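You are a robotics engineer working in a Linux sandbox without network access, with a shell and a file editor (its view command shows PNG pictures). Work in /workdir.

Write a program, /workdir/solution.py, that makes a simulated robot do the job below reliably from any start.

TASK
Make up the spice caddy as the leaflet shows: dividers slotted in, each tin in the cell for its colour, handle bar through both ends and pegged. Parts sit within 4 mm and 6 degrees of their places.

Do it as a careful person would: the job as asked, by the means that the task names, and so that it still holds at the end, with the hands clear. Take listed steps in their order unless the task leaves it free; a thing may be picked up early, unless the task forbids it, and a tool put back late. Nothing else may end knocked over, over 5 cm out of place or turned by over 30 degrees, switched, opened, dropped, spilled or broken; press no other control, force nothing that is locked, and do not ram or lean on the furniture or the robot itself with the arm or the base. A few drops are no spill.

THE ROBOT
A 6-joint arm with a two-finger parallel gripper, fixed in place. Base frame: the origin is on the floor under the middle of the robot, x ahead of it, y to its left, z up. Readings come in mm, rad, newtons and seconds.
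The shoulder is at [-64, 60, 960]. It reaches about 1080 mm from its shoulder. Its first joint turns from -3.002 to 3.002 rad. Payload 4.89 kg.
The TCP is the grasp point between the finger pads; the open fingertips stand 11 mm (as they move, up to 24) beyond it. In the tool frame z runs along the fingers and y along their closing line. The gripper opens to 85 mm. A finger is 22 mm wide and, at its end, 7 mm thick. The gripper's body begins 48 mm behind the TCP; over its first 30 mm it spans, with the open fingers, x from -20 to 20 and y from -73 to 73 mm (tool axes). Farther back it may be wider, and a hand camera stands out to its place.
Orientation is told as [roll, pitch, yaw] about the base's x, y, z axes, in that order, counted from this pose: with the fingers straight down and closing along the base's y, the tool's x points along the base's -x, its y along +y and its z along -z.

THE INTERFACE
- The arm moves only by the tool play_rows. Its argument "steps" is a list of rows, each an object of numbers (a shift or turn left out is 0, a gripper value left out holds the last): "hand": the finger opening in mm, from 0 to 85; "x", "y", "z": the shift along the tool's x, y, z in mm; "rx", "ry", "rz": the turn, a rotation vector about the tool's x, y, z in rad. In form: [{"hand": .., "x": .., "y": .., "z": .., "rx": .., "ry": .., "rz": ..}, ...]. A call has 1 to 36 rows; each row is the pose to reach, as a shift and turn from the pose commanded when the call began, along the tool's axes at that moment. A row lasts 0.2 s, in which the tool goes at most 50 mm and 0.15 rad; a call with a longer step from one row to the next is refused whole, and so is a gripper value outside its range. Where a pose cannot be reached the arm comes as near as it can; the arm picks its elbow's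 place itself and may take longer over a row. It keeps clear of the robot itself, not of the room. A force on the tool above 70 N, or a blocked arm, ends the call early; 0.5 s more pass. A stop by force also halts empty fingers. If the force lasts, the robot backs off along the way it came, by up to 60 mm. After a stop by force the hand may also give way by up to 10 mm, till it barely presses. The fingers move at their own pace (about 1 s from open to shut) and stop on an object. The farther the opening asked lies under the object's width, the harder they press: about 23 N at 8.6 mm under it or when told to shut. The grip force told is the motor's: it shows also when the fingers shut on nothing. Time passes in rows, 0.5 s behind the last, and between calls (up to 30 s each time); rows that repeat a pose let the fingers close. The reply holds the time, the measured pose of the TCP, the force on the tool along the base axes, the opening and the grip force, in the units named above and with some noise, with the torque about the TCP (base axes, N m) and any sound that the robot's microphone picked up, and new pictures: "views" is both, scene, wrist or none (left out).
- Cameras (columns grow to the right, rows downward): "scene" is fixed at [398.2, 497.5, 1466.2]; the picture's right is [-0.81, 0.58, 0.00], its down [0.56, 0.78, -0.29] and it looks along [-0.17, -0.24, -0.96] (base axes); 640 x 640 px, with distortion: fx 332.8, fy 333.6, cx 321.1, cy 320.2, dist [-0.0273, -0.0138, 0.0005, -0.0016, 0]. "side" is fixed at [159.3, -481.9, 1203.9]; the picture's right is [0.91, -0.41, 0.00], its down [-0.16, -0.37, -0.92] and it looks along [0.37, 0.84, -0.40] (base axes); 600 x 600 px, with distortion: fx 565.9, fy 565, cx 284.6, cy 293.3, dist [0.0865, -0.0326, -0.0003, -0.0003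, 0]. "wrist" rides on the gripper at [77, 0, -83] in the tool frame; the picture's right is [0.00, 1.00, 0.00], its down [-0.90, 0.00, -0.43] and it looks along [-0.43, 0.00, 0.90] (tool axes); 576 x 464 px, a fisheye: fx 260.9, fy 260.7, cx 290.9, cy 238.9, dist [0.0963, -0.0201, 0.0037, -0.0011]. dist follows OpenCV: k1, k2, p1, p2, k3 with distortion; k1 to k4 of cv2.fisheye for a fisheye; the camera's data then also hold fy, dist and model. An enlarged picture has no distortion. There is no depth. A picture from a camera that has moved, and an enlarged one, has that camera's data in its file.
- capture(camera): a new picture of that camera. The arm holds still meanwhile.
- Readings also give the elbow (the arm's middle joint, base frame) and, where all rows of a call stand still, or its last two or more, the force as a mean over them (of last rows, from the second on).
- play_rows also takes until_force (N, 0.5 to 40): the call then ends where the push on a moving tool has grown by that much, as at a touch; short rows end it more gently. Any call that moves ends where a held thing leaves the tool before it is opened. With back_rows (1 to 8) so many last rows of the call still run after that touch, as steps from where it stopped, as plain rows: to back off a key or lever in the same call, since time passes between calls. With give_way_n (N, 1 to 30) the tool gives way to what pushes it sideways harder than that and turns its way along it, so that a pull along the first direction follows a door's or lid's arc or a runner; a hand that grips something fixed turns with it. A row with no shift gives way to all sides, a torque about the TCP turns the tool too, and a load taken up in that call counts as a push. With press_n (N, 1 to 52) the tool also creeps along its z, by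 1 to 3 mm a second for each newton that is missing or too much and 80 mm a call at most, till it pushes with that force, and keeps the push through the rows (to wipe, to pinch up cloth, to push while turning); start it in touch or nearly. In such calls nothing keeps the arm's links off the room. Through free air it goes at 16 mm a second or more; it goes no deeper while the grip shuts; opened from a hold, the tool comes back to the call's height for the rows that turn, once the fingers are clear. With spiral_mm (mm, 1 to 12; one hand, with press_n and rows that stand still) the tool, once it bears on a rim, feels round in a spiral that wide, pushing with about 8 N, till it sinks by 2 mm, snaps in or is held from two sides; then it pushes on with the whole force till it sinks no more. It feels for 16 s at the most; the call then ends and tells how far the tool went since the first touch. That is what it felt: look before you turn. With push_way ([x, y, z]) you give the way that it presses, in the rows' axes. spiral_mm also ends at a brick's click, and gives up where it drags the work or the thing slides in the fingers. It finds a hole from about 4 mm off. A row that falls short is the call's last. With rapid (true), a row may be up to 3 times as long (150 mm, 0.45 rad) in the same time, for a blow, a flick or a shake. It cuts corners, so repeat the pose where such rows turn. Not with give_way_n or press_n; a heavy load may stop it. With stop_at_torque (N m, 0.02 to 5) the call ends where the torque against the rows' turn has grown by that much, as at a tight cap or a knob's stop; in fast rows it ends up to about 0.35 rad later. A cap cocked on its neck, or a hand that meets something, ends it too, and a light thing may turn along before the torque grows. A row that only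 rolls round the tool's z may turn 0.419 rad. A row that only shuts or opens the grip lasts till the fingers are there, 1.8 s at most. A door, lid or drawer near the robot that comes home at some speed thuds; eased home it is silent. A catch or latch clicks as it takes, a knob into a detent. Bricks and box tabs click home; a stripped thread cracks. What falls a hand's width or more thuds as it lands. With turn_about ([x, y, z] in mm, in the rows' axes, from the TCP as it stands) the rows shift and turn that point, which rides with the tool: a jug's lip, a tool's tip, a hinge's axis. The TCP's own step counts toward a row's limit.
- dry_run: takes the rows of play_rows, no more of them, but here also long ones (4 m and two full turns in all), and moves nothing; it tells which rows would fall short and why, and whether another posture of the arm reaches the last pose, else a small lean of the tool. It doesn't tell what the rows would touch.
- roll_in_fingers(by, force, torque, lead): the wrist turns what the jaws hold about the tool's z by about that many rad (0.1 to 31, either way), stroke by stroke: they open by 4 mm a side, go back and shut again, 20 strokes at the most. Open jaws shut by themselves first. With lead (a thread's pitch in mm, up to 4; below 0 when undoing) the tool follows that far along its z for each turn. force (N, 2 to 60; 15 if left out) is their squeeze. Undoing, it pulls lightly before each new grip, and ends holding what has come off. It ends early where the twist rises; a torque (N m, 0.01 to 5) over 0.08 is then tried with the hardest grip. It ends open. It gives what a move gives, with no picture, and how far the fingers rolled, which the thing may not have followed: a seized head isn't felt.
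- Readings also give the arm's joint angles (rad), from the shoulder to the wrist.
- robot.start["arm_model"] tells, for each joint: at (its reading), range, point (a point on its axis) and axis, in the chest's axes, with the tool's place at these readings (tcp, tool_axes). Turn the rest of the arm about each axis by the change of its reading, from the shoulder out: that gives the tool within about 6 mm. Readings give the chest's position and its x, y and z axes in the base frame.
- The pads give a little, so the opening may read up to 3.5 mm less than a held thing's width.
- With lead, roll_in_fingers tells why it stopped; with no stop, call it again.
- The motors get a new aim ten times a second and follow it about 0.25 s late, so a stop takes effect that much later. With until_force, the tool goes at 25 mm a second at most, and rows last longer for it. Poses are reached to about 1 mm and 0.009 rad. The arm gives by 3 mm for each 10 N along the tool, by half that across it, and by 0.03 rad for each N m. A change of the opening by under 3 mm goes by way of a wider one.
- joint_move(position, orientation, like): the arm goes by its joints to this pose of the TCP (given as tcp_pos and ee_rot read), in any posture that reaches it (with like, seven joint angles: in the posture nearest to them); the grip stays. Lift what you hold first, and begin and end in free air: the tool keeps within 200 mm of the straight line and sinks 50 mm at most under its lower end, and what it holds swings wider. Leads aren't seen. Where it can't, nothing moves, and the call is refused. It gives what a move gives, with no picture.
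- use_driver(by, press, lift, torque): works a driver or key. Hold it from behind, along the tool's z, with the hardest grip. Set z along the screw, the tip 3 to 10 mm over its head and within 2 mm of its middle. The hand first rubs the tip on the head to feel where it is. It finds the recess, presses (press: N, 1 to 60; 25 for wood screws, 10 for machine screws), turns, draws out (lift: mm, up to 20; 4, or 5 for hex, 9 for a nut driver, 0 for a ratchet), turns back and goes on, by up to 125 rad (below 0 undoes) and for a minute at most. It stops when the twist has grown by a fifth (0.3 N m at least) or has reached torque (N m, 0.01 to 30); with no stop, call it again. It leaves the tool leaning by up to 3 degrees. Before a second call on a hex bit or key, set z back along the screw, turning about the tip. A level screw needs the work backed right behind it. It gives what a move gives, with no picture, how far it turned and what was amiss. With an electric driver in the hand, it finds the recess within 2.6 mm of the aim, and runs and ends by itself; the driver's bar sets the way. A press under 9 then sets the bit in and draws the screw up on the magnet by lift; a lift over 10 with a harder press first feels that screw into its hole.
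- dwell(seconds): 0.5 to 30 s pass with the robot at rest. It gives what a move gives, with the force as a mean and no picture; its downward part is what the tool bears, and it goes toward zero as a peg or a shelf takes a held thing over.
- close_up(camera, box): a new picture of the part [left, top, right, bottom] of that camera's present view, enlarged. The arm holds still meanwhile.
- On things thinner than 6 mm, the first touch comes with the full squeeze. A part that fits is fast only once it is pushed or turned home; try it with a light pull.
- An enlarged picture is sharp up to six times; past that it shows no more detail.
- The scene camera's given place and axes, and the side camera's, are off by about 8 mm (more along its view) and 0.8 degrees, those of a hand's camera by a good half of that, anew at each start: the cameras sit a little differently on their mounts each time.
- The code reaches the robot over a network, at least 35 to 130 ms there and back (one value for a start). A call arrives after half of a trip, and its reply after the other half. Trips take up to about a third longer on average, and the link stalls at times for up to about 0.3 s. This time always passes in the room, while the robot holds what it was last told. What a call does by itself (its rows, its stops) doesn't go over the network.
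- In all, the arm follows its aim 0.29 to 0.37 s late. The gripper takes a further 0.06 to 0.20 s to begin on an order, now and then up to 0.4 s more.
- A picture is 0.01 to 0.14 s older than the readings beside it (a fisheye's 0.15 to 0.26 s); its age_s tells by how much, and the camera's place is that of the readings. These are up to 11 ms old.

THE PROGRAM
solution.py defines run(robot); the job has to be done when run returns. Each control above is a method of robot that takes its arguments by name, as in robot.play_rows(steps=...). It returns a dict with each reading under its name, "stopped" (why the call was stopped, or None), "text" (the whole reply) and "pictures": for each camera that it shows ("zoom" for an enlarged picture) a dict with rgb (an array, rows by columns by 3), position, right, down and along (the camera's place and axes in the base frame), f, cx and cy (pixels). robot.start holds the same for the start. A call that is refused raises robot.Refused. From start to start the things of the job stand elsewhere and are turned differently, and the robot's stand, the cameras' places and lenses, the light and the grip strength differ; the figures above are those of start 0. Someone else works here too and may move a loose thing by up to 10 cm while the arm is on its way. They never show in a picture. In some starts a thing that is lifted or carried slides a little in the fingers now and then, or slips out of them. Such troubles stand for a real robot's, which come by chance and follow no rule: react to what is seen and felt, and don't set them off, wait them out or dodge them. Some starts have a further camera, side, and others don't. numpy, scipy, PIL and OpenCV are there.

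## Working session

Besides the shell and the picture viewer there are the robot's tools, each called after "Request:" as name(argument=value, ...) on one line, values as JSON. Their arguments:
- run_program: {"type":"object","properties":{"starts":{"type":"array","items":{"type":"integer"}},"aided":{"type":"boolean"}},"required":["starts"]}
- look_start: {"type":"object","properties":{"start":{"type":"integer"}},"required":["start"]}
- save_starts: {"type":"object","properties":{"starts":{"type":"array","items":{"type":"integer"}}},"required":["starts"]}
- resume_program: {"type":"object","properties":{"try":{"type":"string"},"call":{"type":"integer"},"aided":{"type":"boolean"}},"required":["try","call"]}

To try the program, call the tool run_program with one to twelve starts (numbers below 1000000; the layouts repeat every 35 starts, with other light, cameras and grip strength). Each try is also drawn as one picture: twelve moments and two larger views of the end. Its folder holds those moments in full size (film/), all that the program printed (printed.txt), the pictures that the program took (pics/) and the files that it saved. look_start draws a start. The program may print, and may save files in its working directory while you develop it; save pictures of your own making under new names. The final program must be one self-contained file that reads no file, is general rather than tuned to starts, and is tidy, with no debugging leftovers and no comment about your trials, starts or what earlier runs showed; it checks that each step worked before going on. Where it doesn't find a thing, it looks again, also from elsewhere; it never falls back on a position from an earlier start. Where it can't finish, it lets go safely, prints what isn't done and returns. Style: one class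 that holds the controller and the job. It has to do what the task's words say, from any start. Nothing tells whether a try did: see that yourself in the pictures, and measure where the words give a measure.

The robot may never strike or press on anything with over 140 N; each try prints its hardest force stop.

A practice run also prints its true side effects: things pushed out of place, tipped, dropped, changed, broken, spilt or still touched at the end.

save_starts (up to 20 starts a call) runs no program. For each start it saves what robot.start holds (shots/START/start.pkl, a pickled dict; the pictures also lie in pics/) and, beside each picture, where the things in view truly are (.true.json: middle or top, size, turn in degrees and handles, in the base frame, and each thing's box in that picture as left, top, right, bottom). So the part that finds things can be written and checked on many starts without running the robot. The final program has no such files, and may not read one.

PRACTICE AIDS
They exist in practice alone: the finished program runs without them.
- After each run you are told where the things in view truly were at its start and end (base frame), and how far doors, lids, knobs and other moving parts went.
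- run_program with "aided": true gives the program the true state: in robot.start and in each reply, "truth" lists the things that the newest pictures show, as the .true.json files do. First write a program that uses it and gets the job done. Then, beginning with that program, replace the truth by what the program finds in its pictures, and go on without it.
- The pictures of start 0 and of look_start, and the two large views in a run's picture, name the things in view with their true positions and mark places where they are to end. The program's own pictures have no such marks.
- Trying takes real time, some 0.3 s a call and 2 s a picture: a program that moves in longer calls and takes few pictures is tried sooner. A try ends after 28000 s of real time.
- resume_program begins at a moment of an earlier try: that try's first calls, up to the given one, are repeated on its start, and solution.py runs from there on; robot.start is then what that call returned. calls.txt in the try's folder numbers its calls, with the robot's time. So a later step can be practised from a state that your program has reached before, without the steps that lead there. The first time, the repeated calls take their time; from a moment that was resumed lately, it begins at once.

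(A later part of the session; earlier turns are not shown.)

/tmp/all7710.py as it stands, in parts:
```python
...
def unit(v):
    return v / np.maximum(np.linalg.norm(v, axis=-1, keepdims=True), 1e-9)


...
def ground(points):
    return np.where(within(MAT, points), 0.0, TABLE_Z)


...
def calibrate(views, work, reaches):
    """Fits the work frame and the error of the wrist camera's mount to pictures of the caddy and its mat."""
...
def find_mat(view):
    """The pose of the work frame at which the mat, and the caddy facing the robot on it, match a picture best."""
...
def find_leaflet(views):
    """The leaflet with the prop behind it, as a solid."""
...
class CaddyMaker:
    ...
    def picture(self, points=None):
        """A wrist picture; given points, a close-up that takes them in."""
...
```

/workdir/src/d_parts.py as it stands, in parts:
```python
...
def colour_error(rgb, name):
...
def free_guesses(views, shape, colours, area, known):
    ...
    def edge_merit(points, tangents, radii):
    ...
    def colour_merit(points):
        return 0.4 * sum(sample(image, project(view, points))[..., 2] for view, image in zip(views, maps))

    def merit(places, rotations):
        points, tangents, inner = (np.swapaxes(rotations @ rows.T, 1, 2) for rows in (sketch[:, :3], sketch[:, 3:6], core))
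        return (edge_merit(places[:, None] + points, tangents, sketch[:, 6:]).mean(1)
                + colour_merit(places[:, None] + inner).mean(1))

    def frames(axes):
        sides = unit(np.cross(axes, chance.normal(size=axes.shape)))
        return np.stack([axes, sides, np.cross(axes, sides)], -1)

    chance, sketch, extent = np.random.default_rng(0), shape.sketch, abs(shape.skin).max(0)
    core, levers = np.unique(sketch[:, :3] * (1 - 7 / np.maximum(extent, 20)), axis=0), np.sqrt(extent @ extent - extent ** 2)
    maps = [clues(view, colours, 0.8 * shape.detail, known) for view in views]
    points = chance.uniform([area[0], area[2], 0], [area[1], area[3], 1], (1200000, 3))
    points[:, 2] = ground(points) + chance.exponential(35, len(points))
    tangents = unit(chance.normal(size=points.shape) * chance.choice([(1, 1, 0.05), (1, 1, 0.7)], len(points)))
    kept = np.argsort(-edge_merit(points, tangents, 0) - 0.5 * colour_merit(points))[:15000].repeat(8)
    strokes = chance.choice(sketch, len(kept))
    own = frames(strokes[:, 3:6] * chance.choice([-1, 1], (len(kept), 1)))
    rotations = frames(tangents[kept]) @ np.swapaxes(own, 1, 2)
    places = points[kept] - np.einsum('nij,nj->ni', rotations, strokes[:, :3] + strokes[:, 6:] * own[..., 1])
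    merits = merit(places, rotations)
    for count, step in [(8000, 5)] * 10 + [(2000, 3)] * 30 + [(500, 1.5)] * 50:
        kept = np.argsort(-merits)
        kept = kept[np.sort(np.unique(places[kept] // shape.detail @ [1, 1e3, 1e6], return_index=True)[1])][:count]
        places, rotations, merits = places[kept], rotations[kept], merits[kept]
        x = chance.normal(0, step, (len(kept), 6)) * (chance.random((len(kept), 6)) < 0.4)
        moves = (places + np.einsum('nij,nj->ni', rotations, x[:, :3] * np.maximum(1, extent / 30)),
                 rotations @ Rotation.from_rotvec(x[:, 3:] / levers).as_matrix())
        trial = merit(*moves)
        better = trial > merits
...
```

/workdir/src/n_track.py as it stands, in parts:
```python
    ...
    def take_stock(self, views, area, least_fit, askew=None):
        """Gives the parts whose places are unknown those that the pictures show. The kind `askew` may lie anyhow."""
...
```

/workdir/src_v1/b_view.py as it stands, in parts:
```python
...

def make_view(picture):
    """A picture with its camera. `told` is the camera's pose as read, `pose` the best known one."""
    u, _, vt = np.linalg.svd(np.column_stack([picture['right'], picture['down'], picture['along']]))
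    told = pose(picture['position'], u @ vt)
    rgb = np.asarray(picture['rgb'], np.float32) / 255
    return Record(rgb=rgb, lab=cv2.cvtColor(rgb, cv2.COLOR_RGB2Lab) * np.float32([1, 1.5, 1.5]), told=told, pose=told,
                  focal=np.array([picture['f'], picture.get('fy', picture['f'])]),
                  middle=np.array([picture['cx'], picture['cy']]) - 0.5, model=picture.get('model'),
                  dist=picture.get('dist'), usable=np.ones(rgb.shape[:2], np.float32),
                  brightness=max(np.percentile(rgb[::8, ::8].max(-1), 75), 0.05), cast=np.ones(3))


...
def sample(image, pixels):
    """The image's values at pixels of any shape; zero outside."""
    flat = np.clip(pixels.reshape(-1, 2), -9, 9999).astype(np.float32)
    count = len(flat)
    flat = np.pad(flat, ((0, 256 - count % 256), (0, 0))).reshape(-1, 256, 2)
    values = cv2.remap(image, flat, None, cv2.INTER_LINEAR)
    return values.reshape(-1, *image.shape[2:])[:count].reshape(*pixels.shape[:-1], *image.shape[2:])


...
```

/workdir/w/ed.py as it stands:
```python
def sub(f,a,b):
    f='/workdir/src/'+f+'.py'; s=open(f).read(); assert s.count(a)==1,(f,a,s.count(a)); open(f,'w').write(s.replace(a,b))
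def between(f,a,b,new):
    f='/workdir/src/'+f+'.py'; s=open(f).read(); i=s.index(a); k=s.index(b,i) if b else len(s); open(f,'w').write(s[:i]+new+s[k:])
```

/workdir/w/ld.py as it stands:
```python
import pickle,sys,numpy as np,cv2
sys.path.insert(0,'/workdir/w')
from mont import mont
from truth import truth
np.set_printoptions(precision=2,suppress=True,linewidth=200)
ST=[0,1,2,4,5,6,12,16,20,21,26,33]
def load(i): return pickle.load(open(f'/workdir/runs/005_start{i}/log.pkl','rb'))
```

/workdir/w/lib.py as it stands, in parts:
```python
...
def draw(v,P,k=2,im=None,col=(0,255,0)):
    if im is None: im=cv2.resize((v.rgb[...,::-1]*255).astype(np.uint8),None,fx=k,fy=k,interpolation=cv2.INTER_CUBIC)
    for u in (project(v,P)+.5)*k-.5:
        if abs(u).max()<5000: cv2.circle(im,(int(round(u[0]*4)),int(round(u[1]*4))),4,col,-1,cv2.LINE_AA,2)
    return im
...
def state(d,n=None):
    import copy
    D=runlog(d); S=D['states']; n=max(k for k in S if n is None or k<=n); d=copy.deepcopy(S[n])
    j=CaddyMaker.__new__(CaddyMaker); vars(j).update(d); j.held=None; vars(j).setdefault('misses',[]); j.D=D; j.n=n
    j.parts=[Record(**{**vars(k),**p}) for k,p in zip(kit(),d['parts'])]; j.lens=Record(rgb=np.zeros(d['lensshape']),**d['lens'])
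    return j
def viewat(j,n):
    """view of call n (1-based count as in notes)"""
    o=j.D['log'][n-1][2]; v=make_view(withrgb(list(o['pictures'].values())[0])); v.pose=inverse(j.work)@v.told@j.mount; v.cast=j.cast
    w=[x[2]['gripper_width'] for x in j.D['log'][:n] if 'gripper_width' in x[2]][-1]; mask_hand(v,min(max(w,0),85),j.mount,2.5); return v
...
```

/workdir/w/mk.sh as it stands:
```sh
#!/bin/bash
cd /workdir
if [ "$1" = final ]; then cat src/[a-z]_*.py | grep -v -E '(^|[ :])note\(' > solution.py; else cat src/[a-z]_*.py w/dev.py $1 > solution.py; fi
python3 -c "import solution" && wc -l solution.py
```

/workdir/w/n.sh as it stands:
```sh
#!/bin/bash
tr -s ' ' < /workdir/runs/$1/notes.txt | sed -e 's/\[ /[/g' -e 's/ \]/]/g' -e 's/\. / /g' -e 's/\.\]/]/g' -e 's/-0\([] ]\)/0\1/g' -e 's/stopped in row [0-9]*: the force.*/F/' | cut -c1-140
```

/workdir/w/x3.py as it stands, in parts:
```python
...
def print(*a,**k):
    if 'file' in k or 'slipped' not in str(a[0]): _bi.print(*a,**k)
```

```bash
cd /workdir; w/n.sh 032_start97 | grep -v "in hand\|loose\| tin \|caddy" | cut -c1-130
```

```text
[0] search short divider 4 [-130.3 250.2 10.9]
[6] measure left peg [-0.1 -0.2 -0.4] [1.1 -8.3 -0.3] 0.87 3
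[6] FLIPPED short divider 4 -12.318951 0.0
[6] found short divider 4 [-130.9 250.6 16.9] [0 0 1] 0.89 0.17 1
[6] plan short divider 4 9.0 hold [20.8 0 -21.5 3043.9 0 777.2] 21 to 2 [-166.5 222 61.5]
[8] measure short divider 4 [0.3 0 -0.2] [1 -0.3 0.6] 0.9 1
[10] grasp short divider 4 [0.6 -0.4 0.4 -2.6 1.4 0.8] 4.9 [0.4 1.4 -0.5]
[14] guide [0.3 -1.3 0.1 -0.3 -2 2.3] [-0.9 -0.7 -0.6] True
[16] guide [1.4 0.4 -0.4 1.7 0.9 3.9] [0.1 0.4 0.6] False
[19] measure short divider 4 [1 -0.6 0.3] [-0.9 -0.8 -2.3] 0.95 1
[19] plan short divider 4 6.0 hold [-24.6 0 18.5 0 -840 0] 21 to 0 [0.3 86.7 35.8]
[21] measure short divider 4 [-3.8 -0.1 0] [1.7 -0.2 -0.2] 0.94 1
[21] plan short divider 4 6.0 hold [-24.6 0 18.5 0 -840 0] 21 to 0 [0.3 86.7 35.8]
[23] measure short divider 4 [-0.1 -0.1 0.1] [0.3 -0.6 -1.2] 0.91 1
[25] grasp short divider 4 [-0.5 -0.1 0.1 2.8 -1.8 -2] 4.9 [-0.8 0.6 -0.1]
[30] guide [0.5 -0.5 0.4 -3.3 0.7 -3.2] [-0.4 -0.3 0] True
[33] guide [-0.6 -0.2 3.9 -0.9 -13.1 -4.2] [0.1 0.5 2.1] False
[34] guide [-0.5 -0.3 3.9 -2.3 -13.1 -5.7] [0.5 -0.1 2.5] False
[41] measure short divider 4 [-0.2 -0.4 0.4] [-0.7 0.6 -1.9] 0.95 3
[41] seated? short divider 4 [0.1 -0.1 0.1] [0 0]
```

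```bash
cd /workdir; w/mk.sh
```

```text
1840 solution.py
```

Request:
run_program(starts=[105,106,108,110,116,122,124,125,127,128,129,130])

```text
start 105: the simulator could not run this start; take another

start 106: the simulator could not run this start; take another

start 108: the simulator could not run this start; take another

start 110: the simulator could not run this start; take another

start 116: the simulator could not run this start; take another

start 122: the simulator could not run this start; take another

start 124: the program did not end by itself; ended at 91 s after 51 calls; force stops 0; side effects: none; picture: runs/033_start124/film.png
truly, at the start (base frame, mm): short divider middle [480.0, 602.0, 768.0], turned 0.0 degrees; short divider middle [480.0, 648.0, 768.0], turned 0.0 degrees; short divider middle [480.0, 158.0, 768.0], turned 0.0 degrees; short divider middle [480.0, 112.0, 768.0], turned 0.0 degrees; long divider middle [490.0, 380.0, 768.0], turned -90.0 degrees; black spice tin middle [723.0, 406.0, 790.0], turned 75.0 degrees; green spice tin middle [663.0, 24.0, 790.0], turned 3.0 degrees; pink spice tin middle [596.0, 785.0, 780.0], turned -157.0 degrees; white spice tin middle [767.0, 67.0, 780.0], turned -125.0 degrees; blue spice tin middle [631.0, 140.0, 790.0], turned -62.0 degrees; red spice tin middle [387.0, 49.0, 780.0], turned 163.0 degrees; yellow spice tin middle [684.0, 683.0, 790.0], turned 61.0 degrees; purple spice tin middle [539.0, -23.0, 780.0], turned 175.0 degrees; orange spice tin middle [689.0, 765.0, 780.0], turned 42.0 degrees; teal spice tin middle [463.0, 775.0, 780.0], turned 81.0 degrees; handle bar middle [438.0, 380.0, 768.0], turned -90.0 degrees
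truly, at the end (base frame, mm): short divider middle [480.0, 602.0, 768.0], turned 0.0 degrees; short divider middle [480.0, 648.0, 768.0], turned 0.0 degrees; short divider middle [480.0, 158.0, 768.0], turned 0.0 degrees; short divider middle [480.0, 112.0, 768.0], turned 0.0 degrees; long divider middle [490.0, 380.0, 768.0], turned -90.0 degrees; black spice tin middle [723.0, 406.0, 790.0], turned 75.0 degrees; green spice tin middle [663.0, 24.0, 790.0], turned 3.0 degrees; pink spice tin middle [596.0, 785.0, 780.0], turned -157.0 degrees; white spice tin middle [767.0, 67.0, 780.0], turned -125.0 degrees; blue spice tin middle [631.0, 140.0, 790.0], turned -62.0 degrees; red spice tin middle [387.0, 49.0, 780.0], turned 163.0 degrees; yellow spice tin middle [684.0, 683.0, 790.0], turned 61.0 degrees; purple spice tin middle [539.0, -23.0, 780.0], turned 175.0 degrees; orange spice tin middle [689.0, 765.0, 780.0], turned 42.0 degrees; teal spice tin middle [463.0, 775.0, 780.0], turned 81.0 degrees; handle bar middle [438.0, 380.0, 768.0], turned -90.0 degrees

start 125: the simulator could not run this start; take another

start 127: the simulator could not run this start; take another

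start 128: the simulator could not run this start; take another

start 129: the simulator could not run this start; take another

start 130: the simulator could not run this start; take another
```

```bash
cd /workdir; df -h /workdir /tmp | cat; free -g; nproc; du -sh runs; ls runs/033*; tail -3 runs/033_start124/notes.txt runs/033_start124/printed.txt; ps aux --sort=-rss | head -5 | cut -c1-150; cat /sys/fs/cgroup/memory.max /sys/fs/cgroup/memory.events 2>/dev/null
```

```text
Filesystem      Size  Used Avail Use% Mounted on
/dev/vda        252G  4.9G   77G   6% /
/dev/vda        252G  4.9G   77G   6% /
               total        used        free      shared  buff/cache   available
Mem:               3           0           3           0           0           3
Swap:              0           0           0
2
3.4G	runs
runs/033_start105:
notes.txt
pics
printed.txt
solution.py

runs/033_start106:
notes.txt
pics
printed.txt
solution.py

runs/033_start108:
notes.txt
pics
printed.txt
solution.py

runs/033_start110:
notes.txt
pics
printed.txt
solution.py

runs/033_start116:
notes.txt
pics
printed.txt
solution.py

runs/033_start122:
notes.txt
pics
printed.txt
solution.py

runs/033_start124:
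calls.txt
film
film.png
notes.txt
pics
printed.txt
solution.py

runs/033_start125:
notes.txt
pics
printed.txt
solution.py

runs/033_start127:
notes.txt
pics
printed.txt
solution.py

runs/033_start128:
notes.txt
pics
printed.txt
solution.py

runs/033_start129:
notes.txt
pics
printed.txt
solution.py

runs/033_start130:
notes.txt
pics
printed.txt
solution.py
USER       PID %CPU %MEM    VSZ   RSS TTY      STAT START   TIME COMMAND
root         1  0.3  0.3  69452 14936 ?        S<Ll 15:26   1:51 /process_api --firecracker-init --addr 0.0.0.0:2024 --max-ws-buffer-size 32768 --bloc
agent    31841  0.0  0.1   7112  4164 ?        R    23:30   0:00 ps aux --sort=-rss
agent    31843  0.0  0.0   7696  3412 ?        S    23:30   0:00 cut -c1-150tail: option used in invalid context -- 3
```

```bash
cd /workdir; for d in runs/033*; do echo $d $(ls $d/pics | wc -l) $(wc -l < $d/notes.txt) $(tail -n1 $d/printed.txt | cut -c1-100); done; dmesg 2>/dev/null | tail -5 | cut -c1-160; cd w; cat > t42.py <<'E'
import resource
def m(s): print(s,resource.getrusage(resource.RUSAGE_SELF).ru_maxrss//1024)
import numpy,cv2,scipy.optimize,scipy.ndimage,scipy.spatial
m('imports')
from lib import *
m('module')
j=state('024_start74',51); m('state')
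V=[viewat(j,k) for k in range(1,52) if j.D['log'][k-1][2]['pictures']]; m('views'); print(len(V),V[1].rgb.shape)
calibrate(V,j.work,(5,3)); m('calib')
find_leaflet(V); m('leaflet')
for p in j.parts: p.pose=None
import lib; lib.note=lambda *a:0
j.take_stock(V[1:],np.array([-290, 300, -560, 560]),0.55); m('stock')
E
python3 t42.py
```

```text
runs/033_start105 56 11
runs/033_start106 56 11
runs/033_start108 56 11
runs/033_start110 56 11
runs/033_start116 56 11
runs/033_start122 56 13
runs/033_start124 56 12
runs/033_start125 56 17
runs/033_start127 56 11
runs/033_start128 56 11
runs/033_start129 56 11
runs/033_start130 56 13
imports 90
module 102
state 109
views 352
25 (576, 576, 3)
calib 353
leaflet 353
stock 466
```

```bash
cd /workdir; sed -n 110,202p src/c_edge.py; grep -n "\.rgb\|\.lab\|usable" src/*.py | grep -v "^src/b_view\|^src/c_edge" | cut -c1-150
```

```text
    def errors(trial):
        return np.concatenate([misfit(edges, nudged(pivot, trial) @ offset) for edges in found])

    for reach in reaches:
        place = nudged(pivot, x) @ offset
        found = [find_edges(view, place, outline(apply(inverse(place), view.pose[:3, 3])), reach, solids)
                 for view in views]
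        x = settle(errors, x, np.concatenate([edges.blur for edges in found]), reach, spread)
    return nudged(pivot, x) @ offset, agreement(found, errors(x))


def closeness(view, outline, place, solids):
    """Like `agreement`, but for one picture and falling off smoothly with the edges' distances."""
    edges = find_edges(view, place, outline(apply(inverse(place), view.pose[:3, 3])), 0.8, solids)
    return np.exp(-(misfit(edges, place) / edges.blur / 2) ** 2).sum() / (edges.tried + 8)


def calibrate(views, work, reaches):
    """Fits the work frame and the error of the wrist camera's mount to pictures of the caddy and its mat."""
    outline = np.vstack([CADDY_OUTLINE, along_edges(mat_edges(), 12)])
    x, spread = np.zeros(12), np.array([30, 30, 3, 0.002, 0.002, 0.05, 3, 3, 6, 0.007, 0.007, 0.007])

    def camera(view, trial):
        return inverse(nudged(work, trial)) @ nudged(view.told, trial[6:])

    def errors(trial):
        return np.concatenate([misfit(edges, pose(), camera(edges.view, trial)) for edges in found])

    for reach in reaches:
        for view in views:
            view.pose = camera(view, x)
        found = [find_edges(view, pose(), outline, reach, CADDY) for view in views]
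        x = settle(errors, x, np.concatenate([edges.blur for edges in found]), reach, spread)
    for view in views:
        view.pose = camera(view, x)
    return nudged(work, x), nudged(pose(), x[6:]), agreement(found, errors(x))


def edge_spectrum(views, grid):
    """The Fourier transform of the directions of the edges that the pictures show on a level grid."""
    total, count = np.zeros(grid.shape[:2], np.complex64), np.full(grid.shape[:2], 0.5, np.float32)
    for view in views:
        rows, columns = np.nonzero(sample(view.usable, project(view, grid[::8, ::8])))
        if len(rows):
            window = np.s_[8 * max(rows.min() - 1, 0):8 * rows.max() + 8, 8 * max(columns.min() - 1, 0):8 * columns.max() + 8]
            pixels = project(view, grid[window])
            usable = cv2.erode(sample(view.usable, pixels), np.ones((3, 3)))
            dx, dy = np.gradient(sample(cv2.GaussianBlur(view.lab, (3, 3), 0), pixels), axis=(0, 1))
            direction = ((dx + 1j * dy) ** 2).sum(-1)
            total[window] += usable * direction / (abs(direction) + 12)
            count[window] += usable
    return fft.fft2(ndimage.gaussian_filter(total / count, 1.2)[::2, ::2])


def match_edges(views, outline, area, step, yaws):
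    """Slides level edges over an area. For each yaw it yields the places and how well the edges match there."""
    grid = plane_grid(area, step / 2, 0.0)
    spectra = {z: edge_spectrum(views, grid + z * Z) for z in np.unique(outline[:, 2])}
    for yaw in yaws:
        points, tangents = placed(pose(rotation=turn(Z, yaw)), outline)
        total = 0
        for z, spectrum in spectra.items():
            level = outline[:, 2] == z
            template = np.zeros_like(spectrum)
            cells = np.round(points[level, :2] / step).astype(int) % spectrum.shape
            np.add.at(template, tuple(cells.T), -(tangents[level, :2] @ [1, 1j]) ** 2)
            total = total + spectrum * fft.fft2(template).conj()
        yield yaw, grid[::2, ::2], fft.ifft2(total).real / len(outline)


def find_mat(view):
    """The pose of the work frame at which the mat, and the caddy facing the robot on it, match a picture best."""
    outline = along_edges(caddy_edges() + mat_edges(), 6)
    outline = outline[np.isin(outline[:, 2], (0, SHORT[2], RIM_Z)) & (outline[:, 5] == 0)] + [0, 0, MAT_HEIGHT, 0, 0, 0]
    matches = []
    for yaw, grid, score in match_edges([view], outline, (-320, 1600, -1200, 1200), 6, np.radians(np.arange(-120, 120, 1.5))):
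        score = score * (abs(np.hypot(grid[..., 0], grid[..., 1]) - 700) < 300) * (grid @ heading(yaw) > 0)
        best = np.unravel_index(score.argmax(), score.shape)
        matches.append((score[best], pose(grid[best] + MAT_HEIGHT * Z, turn(Z, yaw))))
    return max(matches, key=lambda match: match[0])[1]


def find_leaflet(views):
    """The leaflet with the prop behind it, as a solid."""
    outline = along_edges(loop(LEAFLET), 8)
    views = [view for view in views if in_sight(view, outline[:, :3] + 190 * X).sum() > 10]
    fits = [fit_shape(views, lambda eye: outline, pose((x, y, 0), turn(Z, yaw)), (24, 16, 10, 6, 3, 2),
                      [40, 40, 1, 0, 0.02, 0.2], CADDY)
            for x in (170, 210) for y in (-50, -15, 20) for yaw in (-0.12, 0, 0.12)]
    place = max(fits, key=lambda result: result[1])[0]
    return moved([solid(LEAFLET + [(x, y, TABLE_Z) for x in (-3, 200) for y in (-210, 210)], 2)], place)


src/d_parts.py:230:        rgb = sample(view.rgb, project(view, points[facing & in_sight(view, points, solids)]))
src/d_parts.py:247:    down, right = np.gradient(cv2.GaussianBlur(view.lab, (3, 3), 0), axis=(0, 1))
src/d_parts.py:250:    error = np.min([colour_error(view.rgb / (view.brightness * view.cast), name) for name in colours], 0)
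src/d_parts.py:251:    likeness = np.maximum(np.exp(-(error / 0.28) ** 2), 0.8 * (view.rgb.min(-1) > 0.85))
src/d_parts.py:252:    maps = np.float32(np.dstack([direction.real, direction.imag, likeness]) * view.usable[..., None])
src/d_parts.py:330:        inside, *beside = sample(view.lab, project(view, rows[:, seen]))
src/m_arm.py:190:            size = np.array(self.lens.rgb.shape[1::-1])
src/n_track.py:16:            costs = [[10 * colour_error(sighting.rgb, part.colour) ** 2 - 2 * sighting.fit
src/n_track.py:21:                note('found', wanted[row].name, seen[column].pose[:3, 3], seen[column].pose[:3, 2], round(seen[column].fit, 2), roun
```

```bash
cd /workdir/w; cat > e.py <<'E'
from ed import *
sub('b_view','''    rgb = np.asarray(picture['rgb'], np.float32) / 255
    return Record(rgb=rgb, lab=cv2.cvtColor(rgb, cv2.COLOR_RGB2Lab) * np.float32([1, 1.5, 1.5]), told=told, pose=told,
''','''    rgb = np.ascontiguousarray(picture['rgb'], np.uint8)
    lab = np.int16(cv2.cvtColor(levels(rgb), cv2.COLOR_RGB2Lab) * [100, 150, 150])
    return Record(rgb=rgb, lab=lab, told=told, pose=told,
''')
sub('b_view',"usable=np.ones(rgb.shape[:2], np.float32),","usable=np.full(rgb.shape[:2], 255, np.uint8),")
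sub('b_view',"np.percentile(rgb[::8, ::8].max(-1), 75)","np.percentile(levels(rgb[::8, ::8]).max(-1), 75)")
sub('b_view','''def make_view(picture):''','''def levels(image):
    """The values of an image, which may be kept in whole numbers to save memory."""
    return image / np.float32({np.uint8: 255, np.int16: 100}.get(image.dtype.type, 1))


def make_view(picture):''')
sub('b_view',"values = cv2.remap(image, flat, None, cv2.INTER_LINEAR)","values = levels(cv2.remap(image, flat, None, cv2.INTER_LINEAR))")
sub('d_parts',"np.gradient(cv2.GaussianBlur(view.lab, (3, 3), 0), axis","np.gradient(cv2.GaussianBlur(levels(view.lab), (3, 3), 0), axis")
sub('d_parts',"""    error = np.min([colour_error(view.rgb / (view.brightness * view.cast), name) for name in colours], 0)
    likeness = np.maximum(np.exp(-(error / 0.28) ** 2), 0.8 * (view.rgb.min(-1) > 0.85))
    maps = np.float32(np.dstack([direction.real, direction.imag, likeness]) * view.usable[..., None])
""","""    rgb = levels(view.rgb)
    error = np.min([colour_error(rgb / (view.brightness * view.cast), name) for name in colours], 0)
    likeness = np.maximum(np.exp(-(error / 0.28) ** 2), 0.8 * (rgb.min(-1) > 0.85))
    maps = np.float32(np.dstack([direction.real, direction.imag, likeness]) * levels(view.usable)[..., None])
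""")
between('d_parts',"    points = chance.uniform([area[0]","    for count, step in [(8000","""    places, rotations, merits = map(np.concatenate, zip(*(hang_sketches() for _ in range(20))))
""")
sub('d_parts',"""    chance, sketch, extent =""","""    def hang_sketches():
        points = chance.uniform([area[0], area[2], 0], [area[1], area[3], 1], (60000, 3))
        points[:, 2] = ground(points) + chance.exponential(35, len(points))
        tangents = unit(chance.normal(size=points.shape) * chance.choice([(1, 1, 0.05), (1, 1, 0.7)], len(points)))
        best = np.argsort(-edge_merit(points, tangents, 0) - 0.5 * colour_merit(points))[:750].repeat(8)
        strokes = chance.choice(sketch, len(best))
        own = frames(strokes[:, 3:6] * chance.choice([-1, 1], (len(best), 1)))
        turns = frames(tangents[best]) @ np.swapaxes(own, 1, 2)
        origins = points[best] - np.einsum('nij,nj->ni', turns, strokes[:, :3] + strokes[:, 6:] * own[..., 1])
        return origins, turns, merit(origins, turns)

    chance, sketch, extent =""")
E
python3 e.py; sed -i 's/(v.rgb\[...,::-1\]\*255).astype(np.uint8)/v.rgb[...,::-1].copy()/' lib.py; cat >> t42.py <<'E'
print(sum(p.pose is not None for p in j.parts))
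j.parts[0].pose=None; t=time.time()
j.take_stock(V[1:4],np.array([-300, 40, -540, -200]),0.68,'short divider'); m('free'); print(j.parts[0].pose,time.time()-t)
find_mat(V[0]); m('mat')
E
python3 t42.py; cat t28.py | head -30; grep -n -B1 -A3 lru_cache ../src/*.py | sed -n '6,40p' | cut -c1-140
```

```text
imports 90
module 102
state 109
views 206
25 (576, 576, 3)
calib 207
leaflet 207
stock 312
18
free 312
[[   1.     0.    -0.  -130.3]
 [  -0.     1.    -0.  -267.8]
 [   0.     0.     1.    18.1]
 [   0.     0.     0.     1. ]] 7.28401255607605
mat 312
from lib import *
CASES=[('018_start38',186,(196,198,200),'white',(-117,-320,38)),('020_start21',74,(76,78,80),'divider 2',(-129,-244,14)),('020_start4',74,(76,78,80),'divider 2',(-124,-240,11))]
def case(k):
    d,n,ns,name,c=CASES[k]; j=state(d,n); p=P(j,name); p.pose=None
    V=[viewat(j,n) for n in ns]; c=np.array(c,float); return j,p,V,c,np.repeat(c[:2],2)+[-170,170,-170,170]
if __name__=='__main__':
  for k in range(len(CASES)):
    j,p,V,c,area=case(k); S=j.obstacles(); sh=p.shape; t=time.time()
    G=free_guesses(V,sh,{p.colour},area,S[len(j.bench):]); print(len(G),round(time.time()-t,1),[i for i,g in enumerate(G) if np.linalg.norm(g[:3,3]-c)<10][:6])
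    reaches=sh.detail*np.array([3,2,1.4,1,.6,.4])
    for g in [g for g in G if np.linalg.norm(g[:3,3]-c)<10][:2]:
        pl,f=max((fit_shape(V,sh.outline,s,reaches,[5,5,5,.1,.1,.1],S) for s in (g,g@sh.lookalike)),key=credit); rgb=colour_seen(V,sh.paint,pl,S)
        print('  ',pl[:3,3],pl[:3,2]*10,round(f,2),round(clearance(apply(pl,sh.skin),S),1),rgb*100,round(colour_error(rgb,p.colour),2),[round(v.brightness,2) for v in V])
--
../src/a_geom.py-210-
../src/a_geom.py:211:@lru_cache(maxsize=None)
../src/a_geom.py-212-def hand_skin(opening):
../src/a_geom.py-213-    """Points on the gripper and its camera, in the tool frame."""
../src/a_geom.py-214-    tip, y = fingertip(opening), opening / 2
```

```bash
cd /workdir/w; python3 t28.py | cut -c1-120; free -m | head -2; cd ..; w/mk.sh; rm -rf runs/033*/pics
```

```text
98 4.5 [0, 1, 2, 13]
   [-117.4 -323.3   39.4] [-8.7 -0.1  4.9] 0.67 2.8 [90. 85. 75.] 0.06 [np.float32(1.0), np.float32(1.0), np.float32(1.0
   [-117.4 -323.3   39.4] [-8.7 -0.1  4.9] 0.67 3.2 [90. 85. 75.] 0.06 [np.float32(1.0), np.float32(1.0), np.float32(1.0
220 4.7 [86]
   [-128.9 -241.8   15.1] [  0.  -10.    0.1] 0.78 0.7 [90. 85. 75.] 0.16 [np.float32(0.91), np.float32(0.88), np.float3
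159 4.7 [0, 1, 2, 11]
   [-123.7 -238.7    9.5] [ 0.  -9.2 -3.8] 0.73 -1.3 [108.1  98.   78.2] 0.11 [np.float32(0.76), np.float32(0.65), np.fl
   [-123.7 -238.7    9.5] [ 0.  -9.2 -3.8] 0.73 -1.3 [108.1  98.   78.2] 0.11 [np.float32(0.76), np.float32(0.65), np.fl
               total        used        free      shared  buff/cache   available
Mem:            3984         364        3500          13         348        3620
1850 solution.py
```

Request:
run_program(starts=[105,106,110,116,122,125,127,128])

```text
start 105: the program ran to its end; ended at 1565 s after 694 calls; force stops 0; side effects: none; picture: runs/034_start105/film.png
truly, at the start (base frame, mm): short divider middle [430.0, 602.0, 768.0], turned 0.0 degrees; short divider middle [430.0, 648.0, 768.0], turned 0.0 degrees; short divider middle [430.0, 158.0, 768.0], turned 0.0 degrees; short divider middle [430.0, 112.0, 768.0], turned 0.0 degrees; long divider middle [440.0, 380.0, 768.0], turned -90.0 degrees; black spice tin middle [623.0, 768.0, 780.0], turned 168.0 degrees; green spice tin middle [386.0, -46.0, 761.0], turned 6.0 degrees; pink spice tin middle [647.0, 583.0, 790.0], turned 30.0 degrees; white spice tin middle [670.0, -7.0, 780.0], turned 172.0 degrees; blue spice tin middle [639.0, 150.0, 790.0], turned -97.0 degrees; red spice tin middle [455.0, -11.0, 780.0], turned 133.0 degrees; yellow spice tin middle [741.0, 682.0, 780.0], turned -48.0 degrees; purple spice tin middle [715.0, 97.0, 780.0], turned 94.0 degrees; orange spice tin middle [334.0, 722.0, 780.0], turned -105.0 degrees; teal spice tin middle [673.0, 433.0, 790.0], turned -88.0 degrees; handle bar middle [340.0, 369.0, 748.0], turned 87.0 degrees
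truly, at the end (base frame, mm): short divider middle [560.0, 409.0, 786.0], turned 0.0 degrees; short divider middle [560.0, 468.0, 786.0], turned -180.0 degrees; short divider middle [560.0, 351.0, 786.0], turned 0.0 degrees; short divider middle [560.0, 293.0, 786.0], turned 0.0 degrees; long divider middle [560.0, 380.0, 786.0], turned -90.0 degrees; black spice tin middle [590.0, 495.0, 808.0], turned -161.0 degrees; green spice tin middle [591.0, 438.0, 808.0], turned -153.0 degrees; pink spice tin middle [591.0, 380.0, 808.0], turned 66.0 degrees; white spice tin middle [592.0, 323.0, 808.0], turned -129.0 degrees; blue spice tin middle [589.0, 263.0, 808.0], turned -19.0 degrees; red spice tin middle [530.0, 496.0, 808.0], turned -143.0 degrees; yellow spice tin middle [531.0, 440.0, 808.0], turned -36.0 degrees; purple spice tin middle [530.0, 380.0, 808.0], turned 148.0 degrees; orange spice tin middle [531.0, 322.0, 808.0], turned -117.0 degrees; teal spice tin middle [531.0, 264.0, 808.0], turned -172.0 degrees; handle bar middle [599.0, 424.0, 856.0], turned 67.0 degrees
handle bar: it is not where it was put
handle bar: a place cannot be looked at
handle bar: a place cannot be looked at
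handle bar: a place cannot be looked at
handle bar: a place cannot be looked at
handle bar: a place cannot be looked at
handle bar: a place cannot be looked at
handle bar: a place cannot be looked at
handle bar: a place cannot be looked at
handle bar: a place cannot be looked at
handle bar: a place cannot be looked at
handle bar: a place cannot be looked at
handle bar: a place cannot be looked at
handle bar: a place cannot be looked at
handle bar: a place cannot be looked at
handle bar: a place cannot be looked at
handle bar: a place cannot be looked at
handle bar: a place cannot be looked at
handle bar: a place cannot be looked at
handle bar: a place cannot be looked at
handle bar: a place cannot be looked at
handle bar: a place cannot be looked at
handle bar: a place cannot be looked at
handle bar: a place cannot be looked at
handle bar: a place cannot be looked at
handle bar: a place cannot be looked at
handle bar: a place cannot be looked at
handle bar: a place cannot be looked at
handle bar: a place cannot be looked at
handle bar: a place cannot be looked at
handle bar: a place cannot be looked at
handle bar: a place cannot be looked at
handle bar: a place cannot be looked at
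Stopped: the step with the bar could not be finished
Not in place: handle bar, right peg, left peg
calls 694 real 1433 cpu 286

start 106: the program ran to its end; ended at 813 s after 409 calls; force stops 0; side effects: none; picture: runs/034_start106/film.png
truly, at the start (base frame, mm): short divider middle [630.0, 552.0, 768.0], turned 0.0 degrees; short divider middle [630.0, 598.0, 768.0], turned 0.0 degrees; short divider middle [630.0, 108.0, 768.0], turned 0.0 degrees; short divider middle [630.0, 62.0, 768.0], turned 0.0 degrees; long divider middle [640.0, 330.0, 768.0], turned -90.0 degrees; black spice tin middle [506.0, 391.0, 780.0], turned -4.0 degrees; green spice tin middle [720.0, -72.0, 780.0], turned 92.0 degrees; pink spice tin middle [920.0, 616.0, 780.0], turned -118.0 degrees; white spice tin middle [512.0, 230.0, 780.0], turned -37.0 degrees; blue spice tin middle [844.0, 0.0, 790.0], turned 32.0 degrees; red spice tin middle [528.0, -45.0, 780.0], turned 18.0 degrees; yellow spice tin middle [837.0, 718.0, 780.0], turned 122.0 degrees; purple spice tin middle [656.0, -13.0, 790.0], turned 169.0 degrees; orange spice tin middle [578.0, 506.0, 790.0], turned -4.0 degrees; teal spice tin middle [772.0, 605.0, 790.0], turned 144.0 degrees; handle bar middle [521.0, 634.0, 748.0], turned 90.0 degrees
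truly, at the end (base frame, mm): short divider middle [760.0, 359.0, 786.0], turned 0.0 degrees; short divider middle [760.0, 417.0, 786.0], turned 0.0 degrees; short divider middle [760.0, 301.0, 786.0], turned 0.0 degrees; short divider middle [760.0, 243.0, 786.0], turned 0.0 degrees; long divider middle [760.0, 331.0, 786.0], turned -90.0 degrees; black spice tin middle [790.0, 447.0, 808.0], turned -106.0 degrees; green spice tin middle [790.0, 389.0, 808.0], turned 158.0 degrees; pink spice tin middle [791.0, 332.0, 808.0], turned -125.0 degrees; white spice tin middle [791.0, 272.0, 808.0], turned -1.0 degrees; blue spice tin middle [790.0, 214.0, 808.0], turned 122.0 degrees; red spice tin middle [730.0, 446.0, 808.0], turned 102.0 degrees; yellow spice tin middle [730.0, 389.0, 808.0], turned -106.0 degrees; purple spice tin middle [730.0, 331.0, 808.0], turned -131.0 degrees; orange spice tin middle [731.0, 273.0, 808.0], turned 9.0 degrees; teal spice tin middle [731.0, 214.0, 808.0], turned 41.0 degrees; handle bar middle [759.0, 332.0, 889.0], turned -90.0 degrees
The caddy is made up.
calls 409 real 814 cpu 95

start 110: the program ran to its end; ended at 1035 s after 434 calls; force stops 0; side effects: none; picture: runs/034_start110/film.png
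truly, at the start (base frame, mm): short divider middle [630.0, -48.0, 768.0], turned 0.0 degrees; short divider middle [630.0, -2.0, 768.0], turned 0.0 degrees; short divider middle [630.0, -492.0, 768.0], turned 0.0 degrees; short divider middle [630.0, -538.0, 768.0], turned 0.0 degrees; long divider middle [640.0, -270.0, 768.0], turned -90.0 degrees; black spice tin middle [760.0, -44.0, 790.0], turned -82.0 degrees; green spice tin middle [949.0, -574.0, 761.0], turned 87.0 degrees; pink spice tin middle [924.0, 61.0, 780.0], turned -177.0 degrees; white spice tin middle [530.0, -343.0, 780.0], turned 107.0 degrees; blue spice tin middle [840.0, -686.0, 762.0], turned -176.0 degrees; red spice tin middle [647.0, -677.0, 780.0], turned 164.0 degrees; yellow spice tin middle [529.0, 55.0, 780.0], turned 24.0 degrees; purple spice tin middle [773.0, -494.0, 790.0], turned 99.0 degrees; orange spice tin middle [633.0, 162.0, 762.0], turned -178.0 degrees; teal spice tin middle [797.0, 48.0, 790.0], turned 129.0 degrees; handle bar middle [588.0, -270.0, 768.0], turned -90.0 degrees
truly, at the end (base frame, mm): short divider middle [760.0, -241.0, 786.0], turned 0.0 degrees; short divider middle [760.0, -182.0, 786.0], turned 0.0 degrees; short divider middle [760.0, -299.0, 786.0], turned 0.0 degrees; short divider middle [760.0, -357.0, 786.0], turned 0.0 degrees; long divider middle [760.0, -269.0, 786.0], turned -90.0 degrees; black spice tin middle [791.0, -153.0, 808.0], turned -112.0 degrees; green spice tin middle [724.0, -29.0, 772.0], turned -162.0 degrees; pink spice tin middle [791.0, -270.0, 808.0], turned 155.0 degrees; white spice tin middle [791.0, -328.0, 808.0], turned 107.0 degrees; blue spice tin middle [791.0, -386.0, 808.0], turned 16.0 degrees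; red spice tin middle [730.0, -153.0, 808.0], turned -77.0 degrees; yellow spice tin middle [730.0, -211.0, 808.0], turned -13.0 degrees; purple spice tin middle [731.0, -270.0, 808.0], turned 93.0 degrees; orange spice tin middle [731.0, -328.0, 808.0], turned 132.0 degrees; teal spice tin middle [732.0, -386.0, 808.0], turned 75.0 degrees; handle bar middle [588.0, -270.0, 768.0], turned -90.0 degrees
green tin: no clear way was found
green tin: no clear way was found
green tin: no clear way was found
green tin: no clear way was found
green tin: no clear way was found
green tin: no clear way was found
green tin: no clear way was found
green tin: no clear way was found
green tin: no clear way was found
green tin: no clear way was found
green tin: no clear way was found
green tin: no clear way was found
pink tin: it is no longer where it was
green tin: a move was stopped: None
green tin: a move was stopped: None
green tin: a move was stopped: None
green tin: a move was stopped: None
green tin: a move was stopped: None
green tin: a move was stopped: None
green tin: a move was stopped: None
green tin: a move was stopped: None
green tin: a move was stopped: None
green tin: a move was stopped: None
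green tin: a move was stopped: None
green tin: a move was stopped: None
green tin: a move was stopped: None
green tin: a move was stopped: None
green tin: a move was stopped: None
green tin: a move was stopped: None
green tin: a move was stopped: None
green tin: a move was stopped: None
green tin: a move was stopped: None
green tin: a move was stopped: None
green tin: a move was stopped: None
green tin: a move was stopped: None
green tin: a move was stopped: None
green tin: a move was stopped: None
green tin: a move was stopped: None
green tin: a move was stopped: None
green tin: a move was stopped: None
green tin: a move was stopped: None
Stopped: the step with the tin could not be finished
Not in place: green tin, handle bar, right peg, left peg
calls 434 real 1303 cpu 467

start 116: the program ran to its end; ended at 891 s after 450 calls; force stops 0; side effects: none; picture: runs/034_start116/film.png
truly, at the start (base frame, mm): short divider middle [553.0, -267.0, 768.0], turned -45.0 degrees; short divider middle [585.0, -235.0, 768.0], turned -45.0 degrees; short divider middle [239.0, -581.0, 768.0], turned -45.0 degrees; short divider middle [206.0, -614.0, 768.0], turned -45.0 degrees; long divider middle [403.0, -431.0, 768.0], turned -135.0 degrees; black spice tin middle [852.0, -423.0, 761.0], turned 44.0 degrees; green spice tin middle [569.0, -600.0, 790.0], turned 133.0 degrees; pink spice tin middle [756.0, -206.0, 780.0], turned -3.0 degrees; white spice tin middle [205.0, -472.0, 780.0], turned -51.0 degrees; blue spice tin middle [175.0, -697.0, 790.0], turned -25.0 degrees; red spice tin middle [284.0, -709.0, 790.0], turned 43.0 degrees; yellow spice tin middle [748.0, -344.0, 790.0], turned 110.0 degrees; purple spice tin middle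 [278.0, -812.0, 790.0], turned -158.0 degrees; orange spice tin middle [651.0, -102.0, 780.0], turned -130.0 degrees; teal spice tin middle [703.0, -163.0, 780.0], turned -44.0 degrees; handle bar middle [366.0, -395.0, 768.0], turned -135.0 degrees
truly, at the end (base frame, mm): short divider middle [426.0, -578.0, 786.0], turned -45.0 degrees; short divider middle [548.0, -454.0, 786.0], turned -45.0 degrees; short divider middle [467.0, -537.0, 786.0], turned -45.0 degrees; short divider middle [507.0, -495.0, 786.0], turned -45.0 degrees; long divider middle [487.0, -516.0, 786.0], turned -135.0 degrees; black spice tin middle [590.0, -454.0, 808.0], turned -90.0 degrees; green spice tin middle [550.0, -495.0, 808.0], turned 98.0 degrees; pink spice tin middle [509.0, -538.0, 808.0], turned -69.0 degrees; white spice tin middle [468.0, -579.0, 808.0], turned -57.0 degrees; blue spice tin middle [428.0, -621.0, 808.0], turned -66.0 degrees; red spice tin middle [550.0, -414.0, 808.0], turned 139.0 degrees; yellow spice tin middle [507.0, -454.0, 808.0], turned 151.0 degrees; purple spice tin middle [465.0, -495.0, 808.0], turned -164.0 degrees; orange spice tin middle [425.0, -537.0, 808.0], turned 161.0 degrees; teal spice tin middle [384.0, -578.0, 808.0], turned -121.0 degrees; handle bar middle [486.0, -517.0, 889.0], turned 45.0 degrees
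The caddy is made up.
calls 450 real 869 cpu 102

start 122: the program ran to its end; ended at 895 s after 449 calls; force stops 0; side effects: none; picture: runs/034_start122/film.png
truly, at the start (base frame, mm): short divider middle [553.0, -267.0, 768.0], turned -45.0 degrees; short divider middle [585.0, -235.0, 768.0], turned -45.0 degrees; short divider middle [239.0, -581.0, 768.0], turned -45.0 degrees; short divider middle [206.0, -614.0, 768.0], turned -45.0 degrees; long divider middle [403.0, -431.0, 768.0], turned -135.0 degrees; black spice tin middle [769.0, -221.0, 780.0], turned -20.0 degrees; green spice tin middle [197.0, -782.0, 780.0], turned -86.0 degrees; pink spice tin middle [763.0, -364.0, 790.0], turned 49.0 degrees; white spice tin middle [55.0, -624.0, 780.0], turned 148.0 degrees; blue spice tin middle [412.0, -740.0, 790.0], turned 78.0 degrees; red spice tin middle [113.0, -697.0, 780.0], turned 174.0 degrees; yellow spice tin middle [696.0, -112.0, 761.0], turned 132.0 degrees; purple spice tin middle [263.0, -882.0, 761.0], turned -45.0 degrees; orange spice tin middle [538.0, -139.0, 780.0], turned -51.0 degrees; teal spice tin middle [605.0, -561.0, 790.0], turned 127.0 degrees; handle bar middle [366.0, -395.0, 768.0], turned -135.0 degrees
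truly, at the end (base frame, mm): short divider middle [509.0, -495.0, 786.0], turned -45.0 degrees; short divider middle [550.0, -454.0, 786.0], turned 135.0 degrees; short divider middle [468.0, -536.0, 786.0], turned -45.0 degrees; short divider middle [427.0, -578.0, 786.0], turned 135.0 degrees; long divider middle [489.0, -516.0, 786.0], turned -135.0 degrees; black spice tin middle [592.0, -455.0, 808.0], turned -115.0 degrees; green spice tin middle [551.0, -497.0, 808.0], turned -92.0 degrees; pink spice tin middle [511.0, -538.0, 808.0], turned -5.0 degrees; white spice tin middle [469.0, -579.0, 808.0], turned 160.0 degrees; blue spice tin middle [428.0, -620.0, 808.0], turned 6.0 degrees; red spice tin middle [550.0, -412.0, 808.0], turned -68.0 degrees; yellow spice tin middle [510.0, -454.0, 808.0], turned 149.0 degrees; purple spice tin middle [467.0, -495.0, 808.0], turned 83.0 degrees; orange spice tin middle [428.0, -537.0, 808.0], turned -111.0 degrees; teal spice tin middle [385.0, -577.0, 808.0], turned 83.0 degrees; handle bar middle [488.0, -516.0, 889.0], turned 45.0 degrees
yellow tin: it slipped out of the fingers
The caddy is made up.
calls 449 real 867 cpu 111

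start 125: the program ran to its end; ended at 1075 s after 488 calls; force stops 0; side effects: none; picture: runs/034_start125/film.png
truly, at the start (base frame, mm): short divider middle [624.0, -197.0, 768.0], turned -45.0 degrees; short divider middle [656.0, -164.0, 768.0], turned -45.0 degrees; short divider middle [310.0, -511.0, 768.0], turned -45.0 degrees; short divider middle [277.0, -543.0, 768.0], turned -45.0 degrees; long divider middle [474.0, -361.0, 768.0], turned -135.0 degrees; black spice tin middle [877.0, -300.0, 790.0], turned 166.0 degrees; green spice tin middle [507.0, -754.0, 780.0], turned -167.0 degrees; pink spice tin middle [815.0, -257.0, 790.0], turned -3.0 degrees; white spice tin middle [197.0, -544.0, 790.0], turned 32.0 degrees; blue spice tin middle [140.0, -578.0, 780.0], turned 141.0 degrees; red spice tin middle [260.0, -730.0, 780.0], turned -131.0 degrees; yellow spice tin middle [684.0, -78.0, 790.0], turned 123.0 degrees; purple spice tin middle [453.0, -665.0, 790.0], turned 59.0 degrees; orange spice tin middle [816.0, -115.0, 761.0], turned -48.0 degrees; teal spice tin middle [866.0, -189.0, 780.0], turned -64.0 degrees; handle bar middle [407.0, -278.0, 754.0], turned 56.0 degrees
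truly, at the end (base frame, mm): short divider middle [578.0, -425.0, 786.0], turned -45.0 degrees; short divider middle [620.0, -383.0, 786.0], turned -45.0 degrees; short divider middle [538.0, -465.0, 786.0], turned -45.0 degrees; short divider middle [497.0, -507.0, 786.0], turned 135.0 degrees; long divider middle [558.0, -445.0, 786.0], turned -135.0 degrees; black spice tin middle [662.0, -385.0, 808.0], turned 69.0 degrees; green spice tin middle [621.0, -425.0, 808.0], turned 115.0 degrees; pink spice tin middle [580.0, -467.0, 808.0], turned -70.0 degrees; white spice tin middle [538.0, -508.0, 808.0], turned 31.0 degrees; blue spice tin middle [497.0, -549.0, 808.0], turned 82.0 degrees; red spice tin middle [620.0, -341.0, 808.0], turned -29.0 degrees; yellow spice tin middle [579.0, -383.0, 808.0], turned 147.0 degrees; purple spice tin middle [537.0, -424.0, 808.0], turned 35.0 degrees; orange spice tin middle [496.0, -466.0, 808.0], turned 77.0 degrees; teal spice tin middle [455.0, -506.0, 808.0], turned -148.0 degrees; handle bar middle [558.0, -446.0, 889.0], turned 45.0 degrees
blue tin: it slipped out of the fingers
orange tin: it slipped out of the fingers
orange tin: it slipped out of the fingers
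right peg: it slipped out of the fingers
left peg: no way to take it was found
left peg: no way to take it was found
left peg: no way to take it was found
Stopped: the step with the peg could not be finished
Not in place: left peg
calls 488 real 1012 cpu 149

start 127: the program ran to its end; ended at 1457 s after 657 calls; force stops 0; side effects: none; picture: runs/034_start127/film.png
truly, at the start (base frame, mm): short divider middle [430.0, 652.0, 768.0], turned 0.0 degrees; short divider middle [430.0, 698.0, 768.0], turned 0.0 degrees; short divider middle [430.0, 208.0, 768.0], turned 0.0 degrees; short divider middle [430.0, 162.0, 768.0], turned 0.0 degrees; long divider middle [440.0, 430.0, 768.0], turned -90.0 degrees; black spice tin middle [541.0, 754.0, 790.0], turned -56.0 degrees; green spice tin middle [592.0, -1.0, 762.0], turned -179.0 degrees; pink spice tin middle [748.0, 667.0, 762.0], turned 86.0 degrees; white spice tin middle [461.0, 35.0, 780.0], turned -67.0 degrees; blue spice tin middle [676.0, 156.0, 790.0], turned -35.0 degrees; red spice tin middle [577.0, 182.0, 790.0], turned -23.0 degrees; yellow spice tin middle [573.0, 836.0, 780.0], turned -133.0 degrees; purple spice tin middle [764.0, 84.0, 761.0], turned -88.0 degrees; orange spice tin middle [307.0, 607.0, 780.0], turned 176.0 degrees; teal spice tin middle [661.0, 777.0, 790.0], turned 62.0 degrees; handle bar middle [388.0, 430.0, 768.0], turned -90.0 degrees
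truly, at the end (base frame, mm): short divider middle [560.0, 517.0, 786.0], turned 0.0 degrees; short divider middle [561.0, 344.0, 786.0], turned 0.0 degrees; short divider middle [560.0, 401.0, 786.0], turned 0.0 degrees; short divider middle [560.0, 460.0, 786.0], turned 0.0 degrees; long divider middle [560.0, 431.0, 786.0], turned -90.0 degrees; black spice tin middle [590.0, 546.0, 808.0], turned -26.0 degrees; green spice tin middle [591.0, 489.0, 808.0], turned -2.0 degrees; pink spice tin middle [591.0, 431.0, 808.0], turned -125.0 degrees; white spice tin middle [590.0, 373.0, 808.0], turned -27.0 degrees; blue spice tin middle [590.0, 315.0, 808.0], turned 43.0 degrees; red spice tin middle [530.0, 547.0, 808.0], turned 31.0 degrees; yellow spice tin middle [531.0, 489.0, 808.0], turned -134.0 degrees; purple spice tin middle [531.0, 431.0, 808.0], turned -46.0 degrees; orange spice tin middle [530.0, 373.0, 808.0], turned 171.0 degrees; teal spice tin middle [531.0, 315.0, 808.0], turned -49.0 degrees; handle bar middle [560.0, 429.0, 889.0], turned 90.0 degrees
pink tin: no clear way was found
pink tin: no clear way was found
pink tin: no clear way was found
pink tin: no clear way was found
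pink tin: no clear way was found
pink tin: no clear way was found
pink tin: no clear way was found
pink tin: no clear way was found
pink tin: no clear way was found
pink tin: no clear way was found
pink tin: no clear way was found
pink tin: no clear way was found
pink tin: no clear way was found
white tin: it is no longer where it was
The caddy is made up.
calls 657 real 1449 cpu 290

start 128: the program ran to its end; ended at 960 s after 486 calls; force stops 0; side effects: none; picture: runs/034_start128/film.png
truly, at the start (base frame, mm): short divider middle [624.0, -197.0, 768.0], turned -45.0 degrees; short divider middle [656.0, -164.0, 768.0], turned -45.0 degrees; short divider middle [310.0, -511.0, 768.0], turned -45.0 degrees; short divider middle [277.0, -543.0, 768.0], turned -45.0 degrees; long divider middle [474.0, -361.0, 768.0], turned -135.0 degrees; black spice tin middle [581.0, -75.0, 780.0], turned 10.0 degrees; green spice tin middle [226.0, -667.0, 780.0], turned 36.0 degrees; pink spice tin middle [801.0, -332.0, 790.0], turned -34.0 degrees; white spice tin middle [322.0, -758.0, 780.0], turned 169.0 degrees; blue spice tin middle [434.0, -693.0, 790.0], turned -136.0 degrees; red spice tin middle [482.0, -648.0, 790.0], turned -144.0 degrees; yellow spice tin middle [787.0, -94.0, 780.0], turned 151.0 degrees; purple spice tin middle [405.0, -859.0, 761.0], turned -173.0 degrees; orange spice tin middle [716.0, -295.0, 790.0], turned 176.0 degrees; teal spice tin middle [876.0, -305.0, 790.0], turned 117.0 degrees; handle bar middle [437.0, -324.0, 768.0], turned -135.0 degrees
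truly, at the end (base frame, mm): short divider middle [578.0, -425.0, 786.0], turned -45.0 degrees; short divider middle [620.0, -384.0, 786.0], turned -45.0 degrees; short divider middle [537.0, -466.0, 786.0], turned -45.0 degrees; short divider middle [496.0, -507.0, 786.0], turned -45.0 degrees; long divider middle [557.0, -446.0, 786.0], turned -135.0 degrees; black spice tin middle [662.0, -384.0, 808.0], turned -92.0 degrees; green spice tin middle [621.0, -424.0, 808.0], turned 30.0 degrees; pink spice tin middle [581.0, -466.0, 808.0], turned -88.0 degrees; white spice tin middle [539.0, -506.0, 808.0], turned 157.0 degrees; blue spice tin middle [497.0, -548.0, 808.0], turned -22.0 degrees; red spice tin middle [620.0, -343.0, 808.0], turned -78.0 degrees; yellow spice tin middle [577.0, -385.0, 808.0], turned 174.0 degrees; purple spice tin middle [537.0, -424.0, 808.0], turned -18.0 degrees; orange spice tin middle [496.0, -465.0, 808.0], turned -82.0 degrees; teal spice tin middle [456.0, -506.0, 808.0], turned 39.0 degrees; handle bar middle [557.0, -446.0, 889.0], turned 45.0 degrees
The caddy is made up.
calls 486 real 908 cpu 109
```

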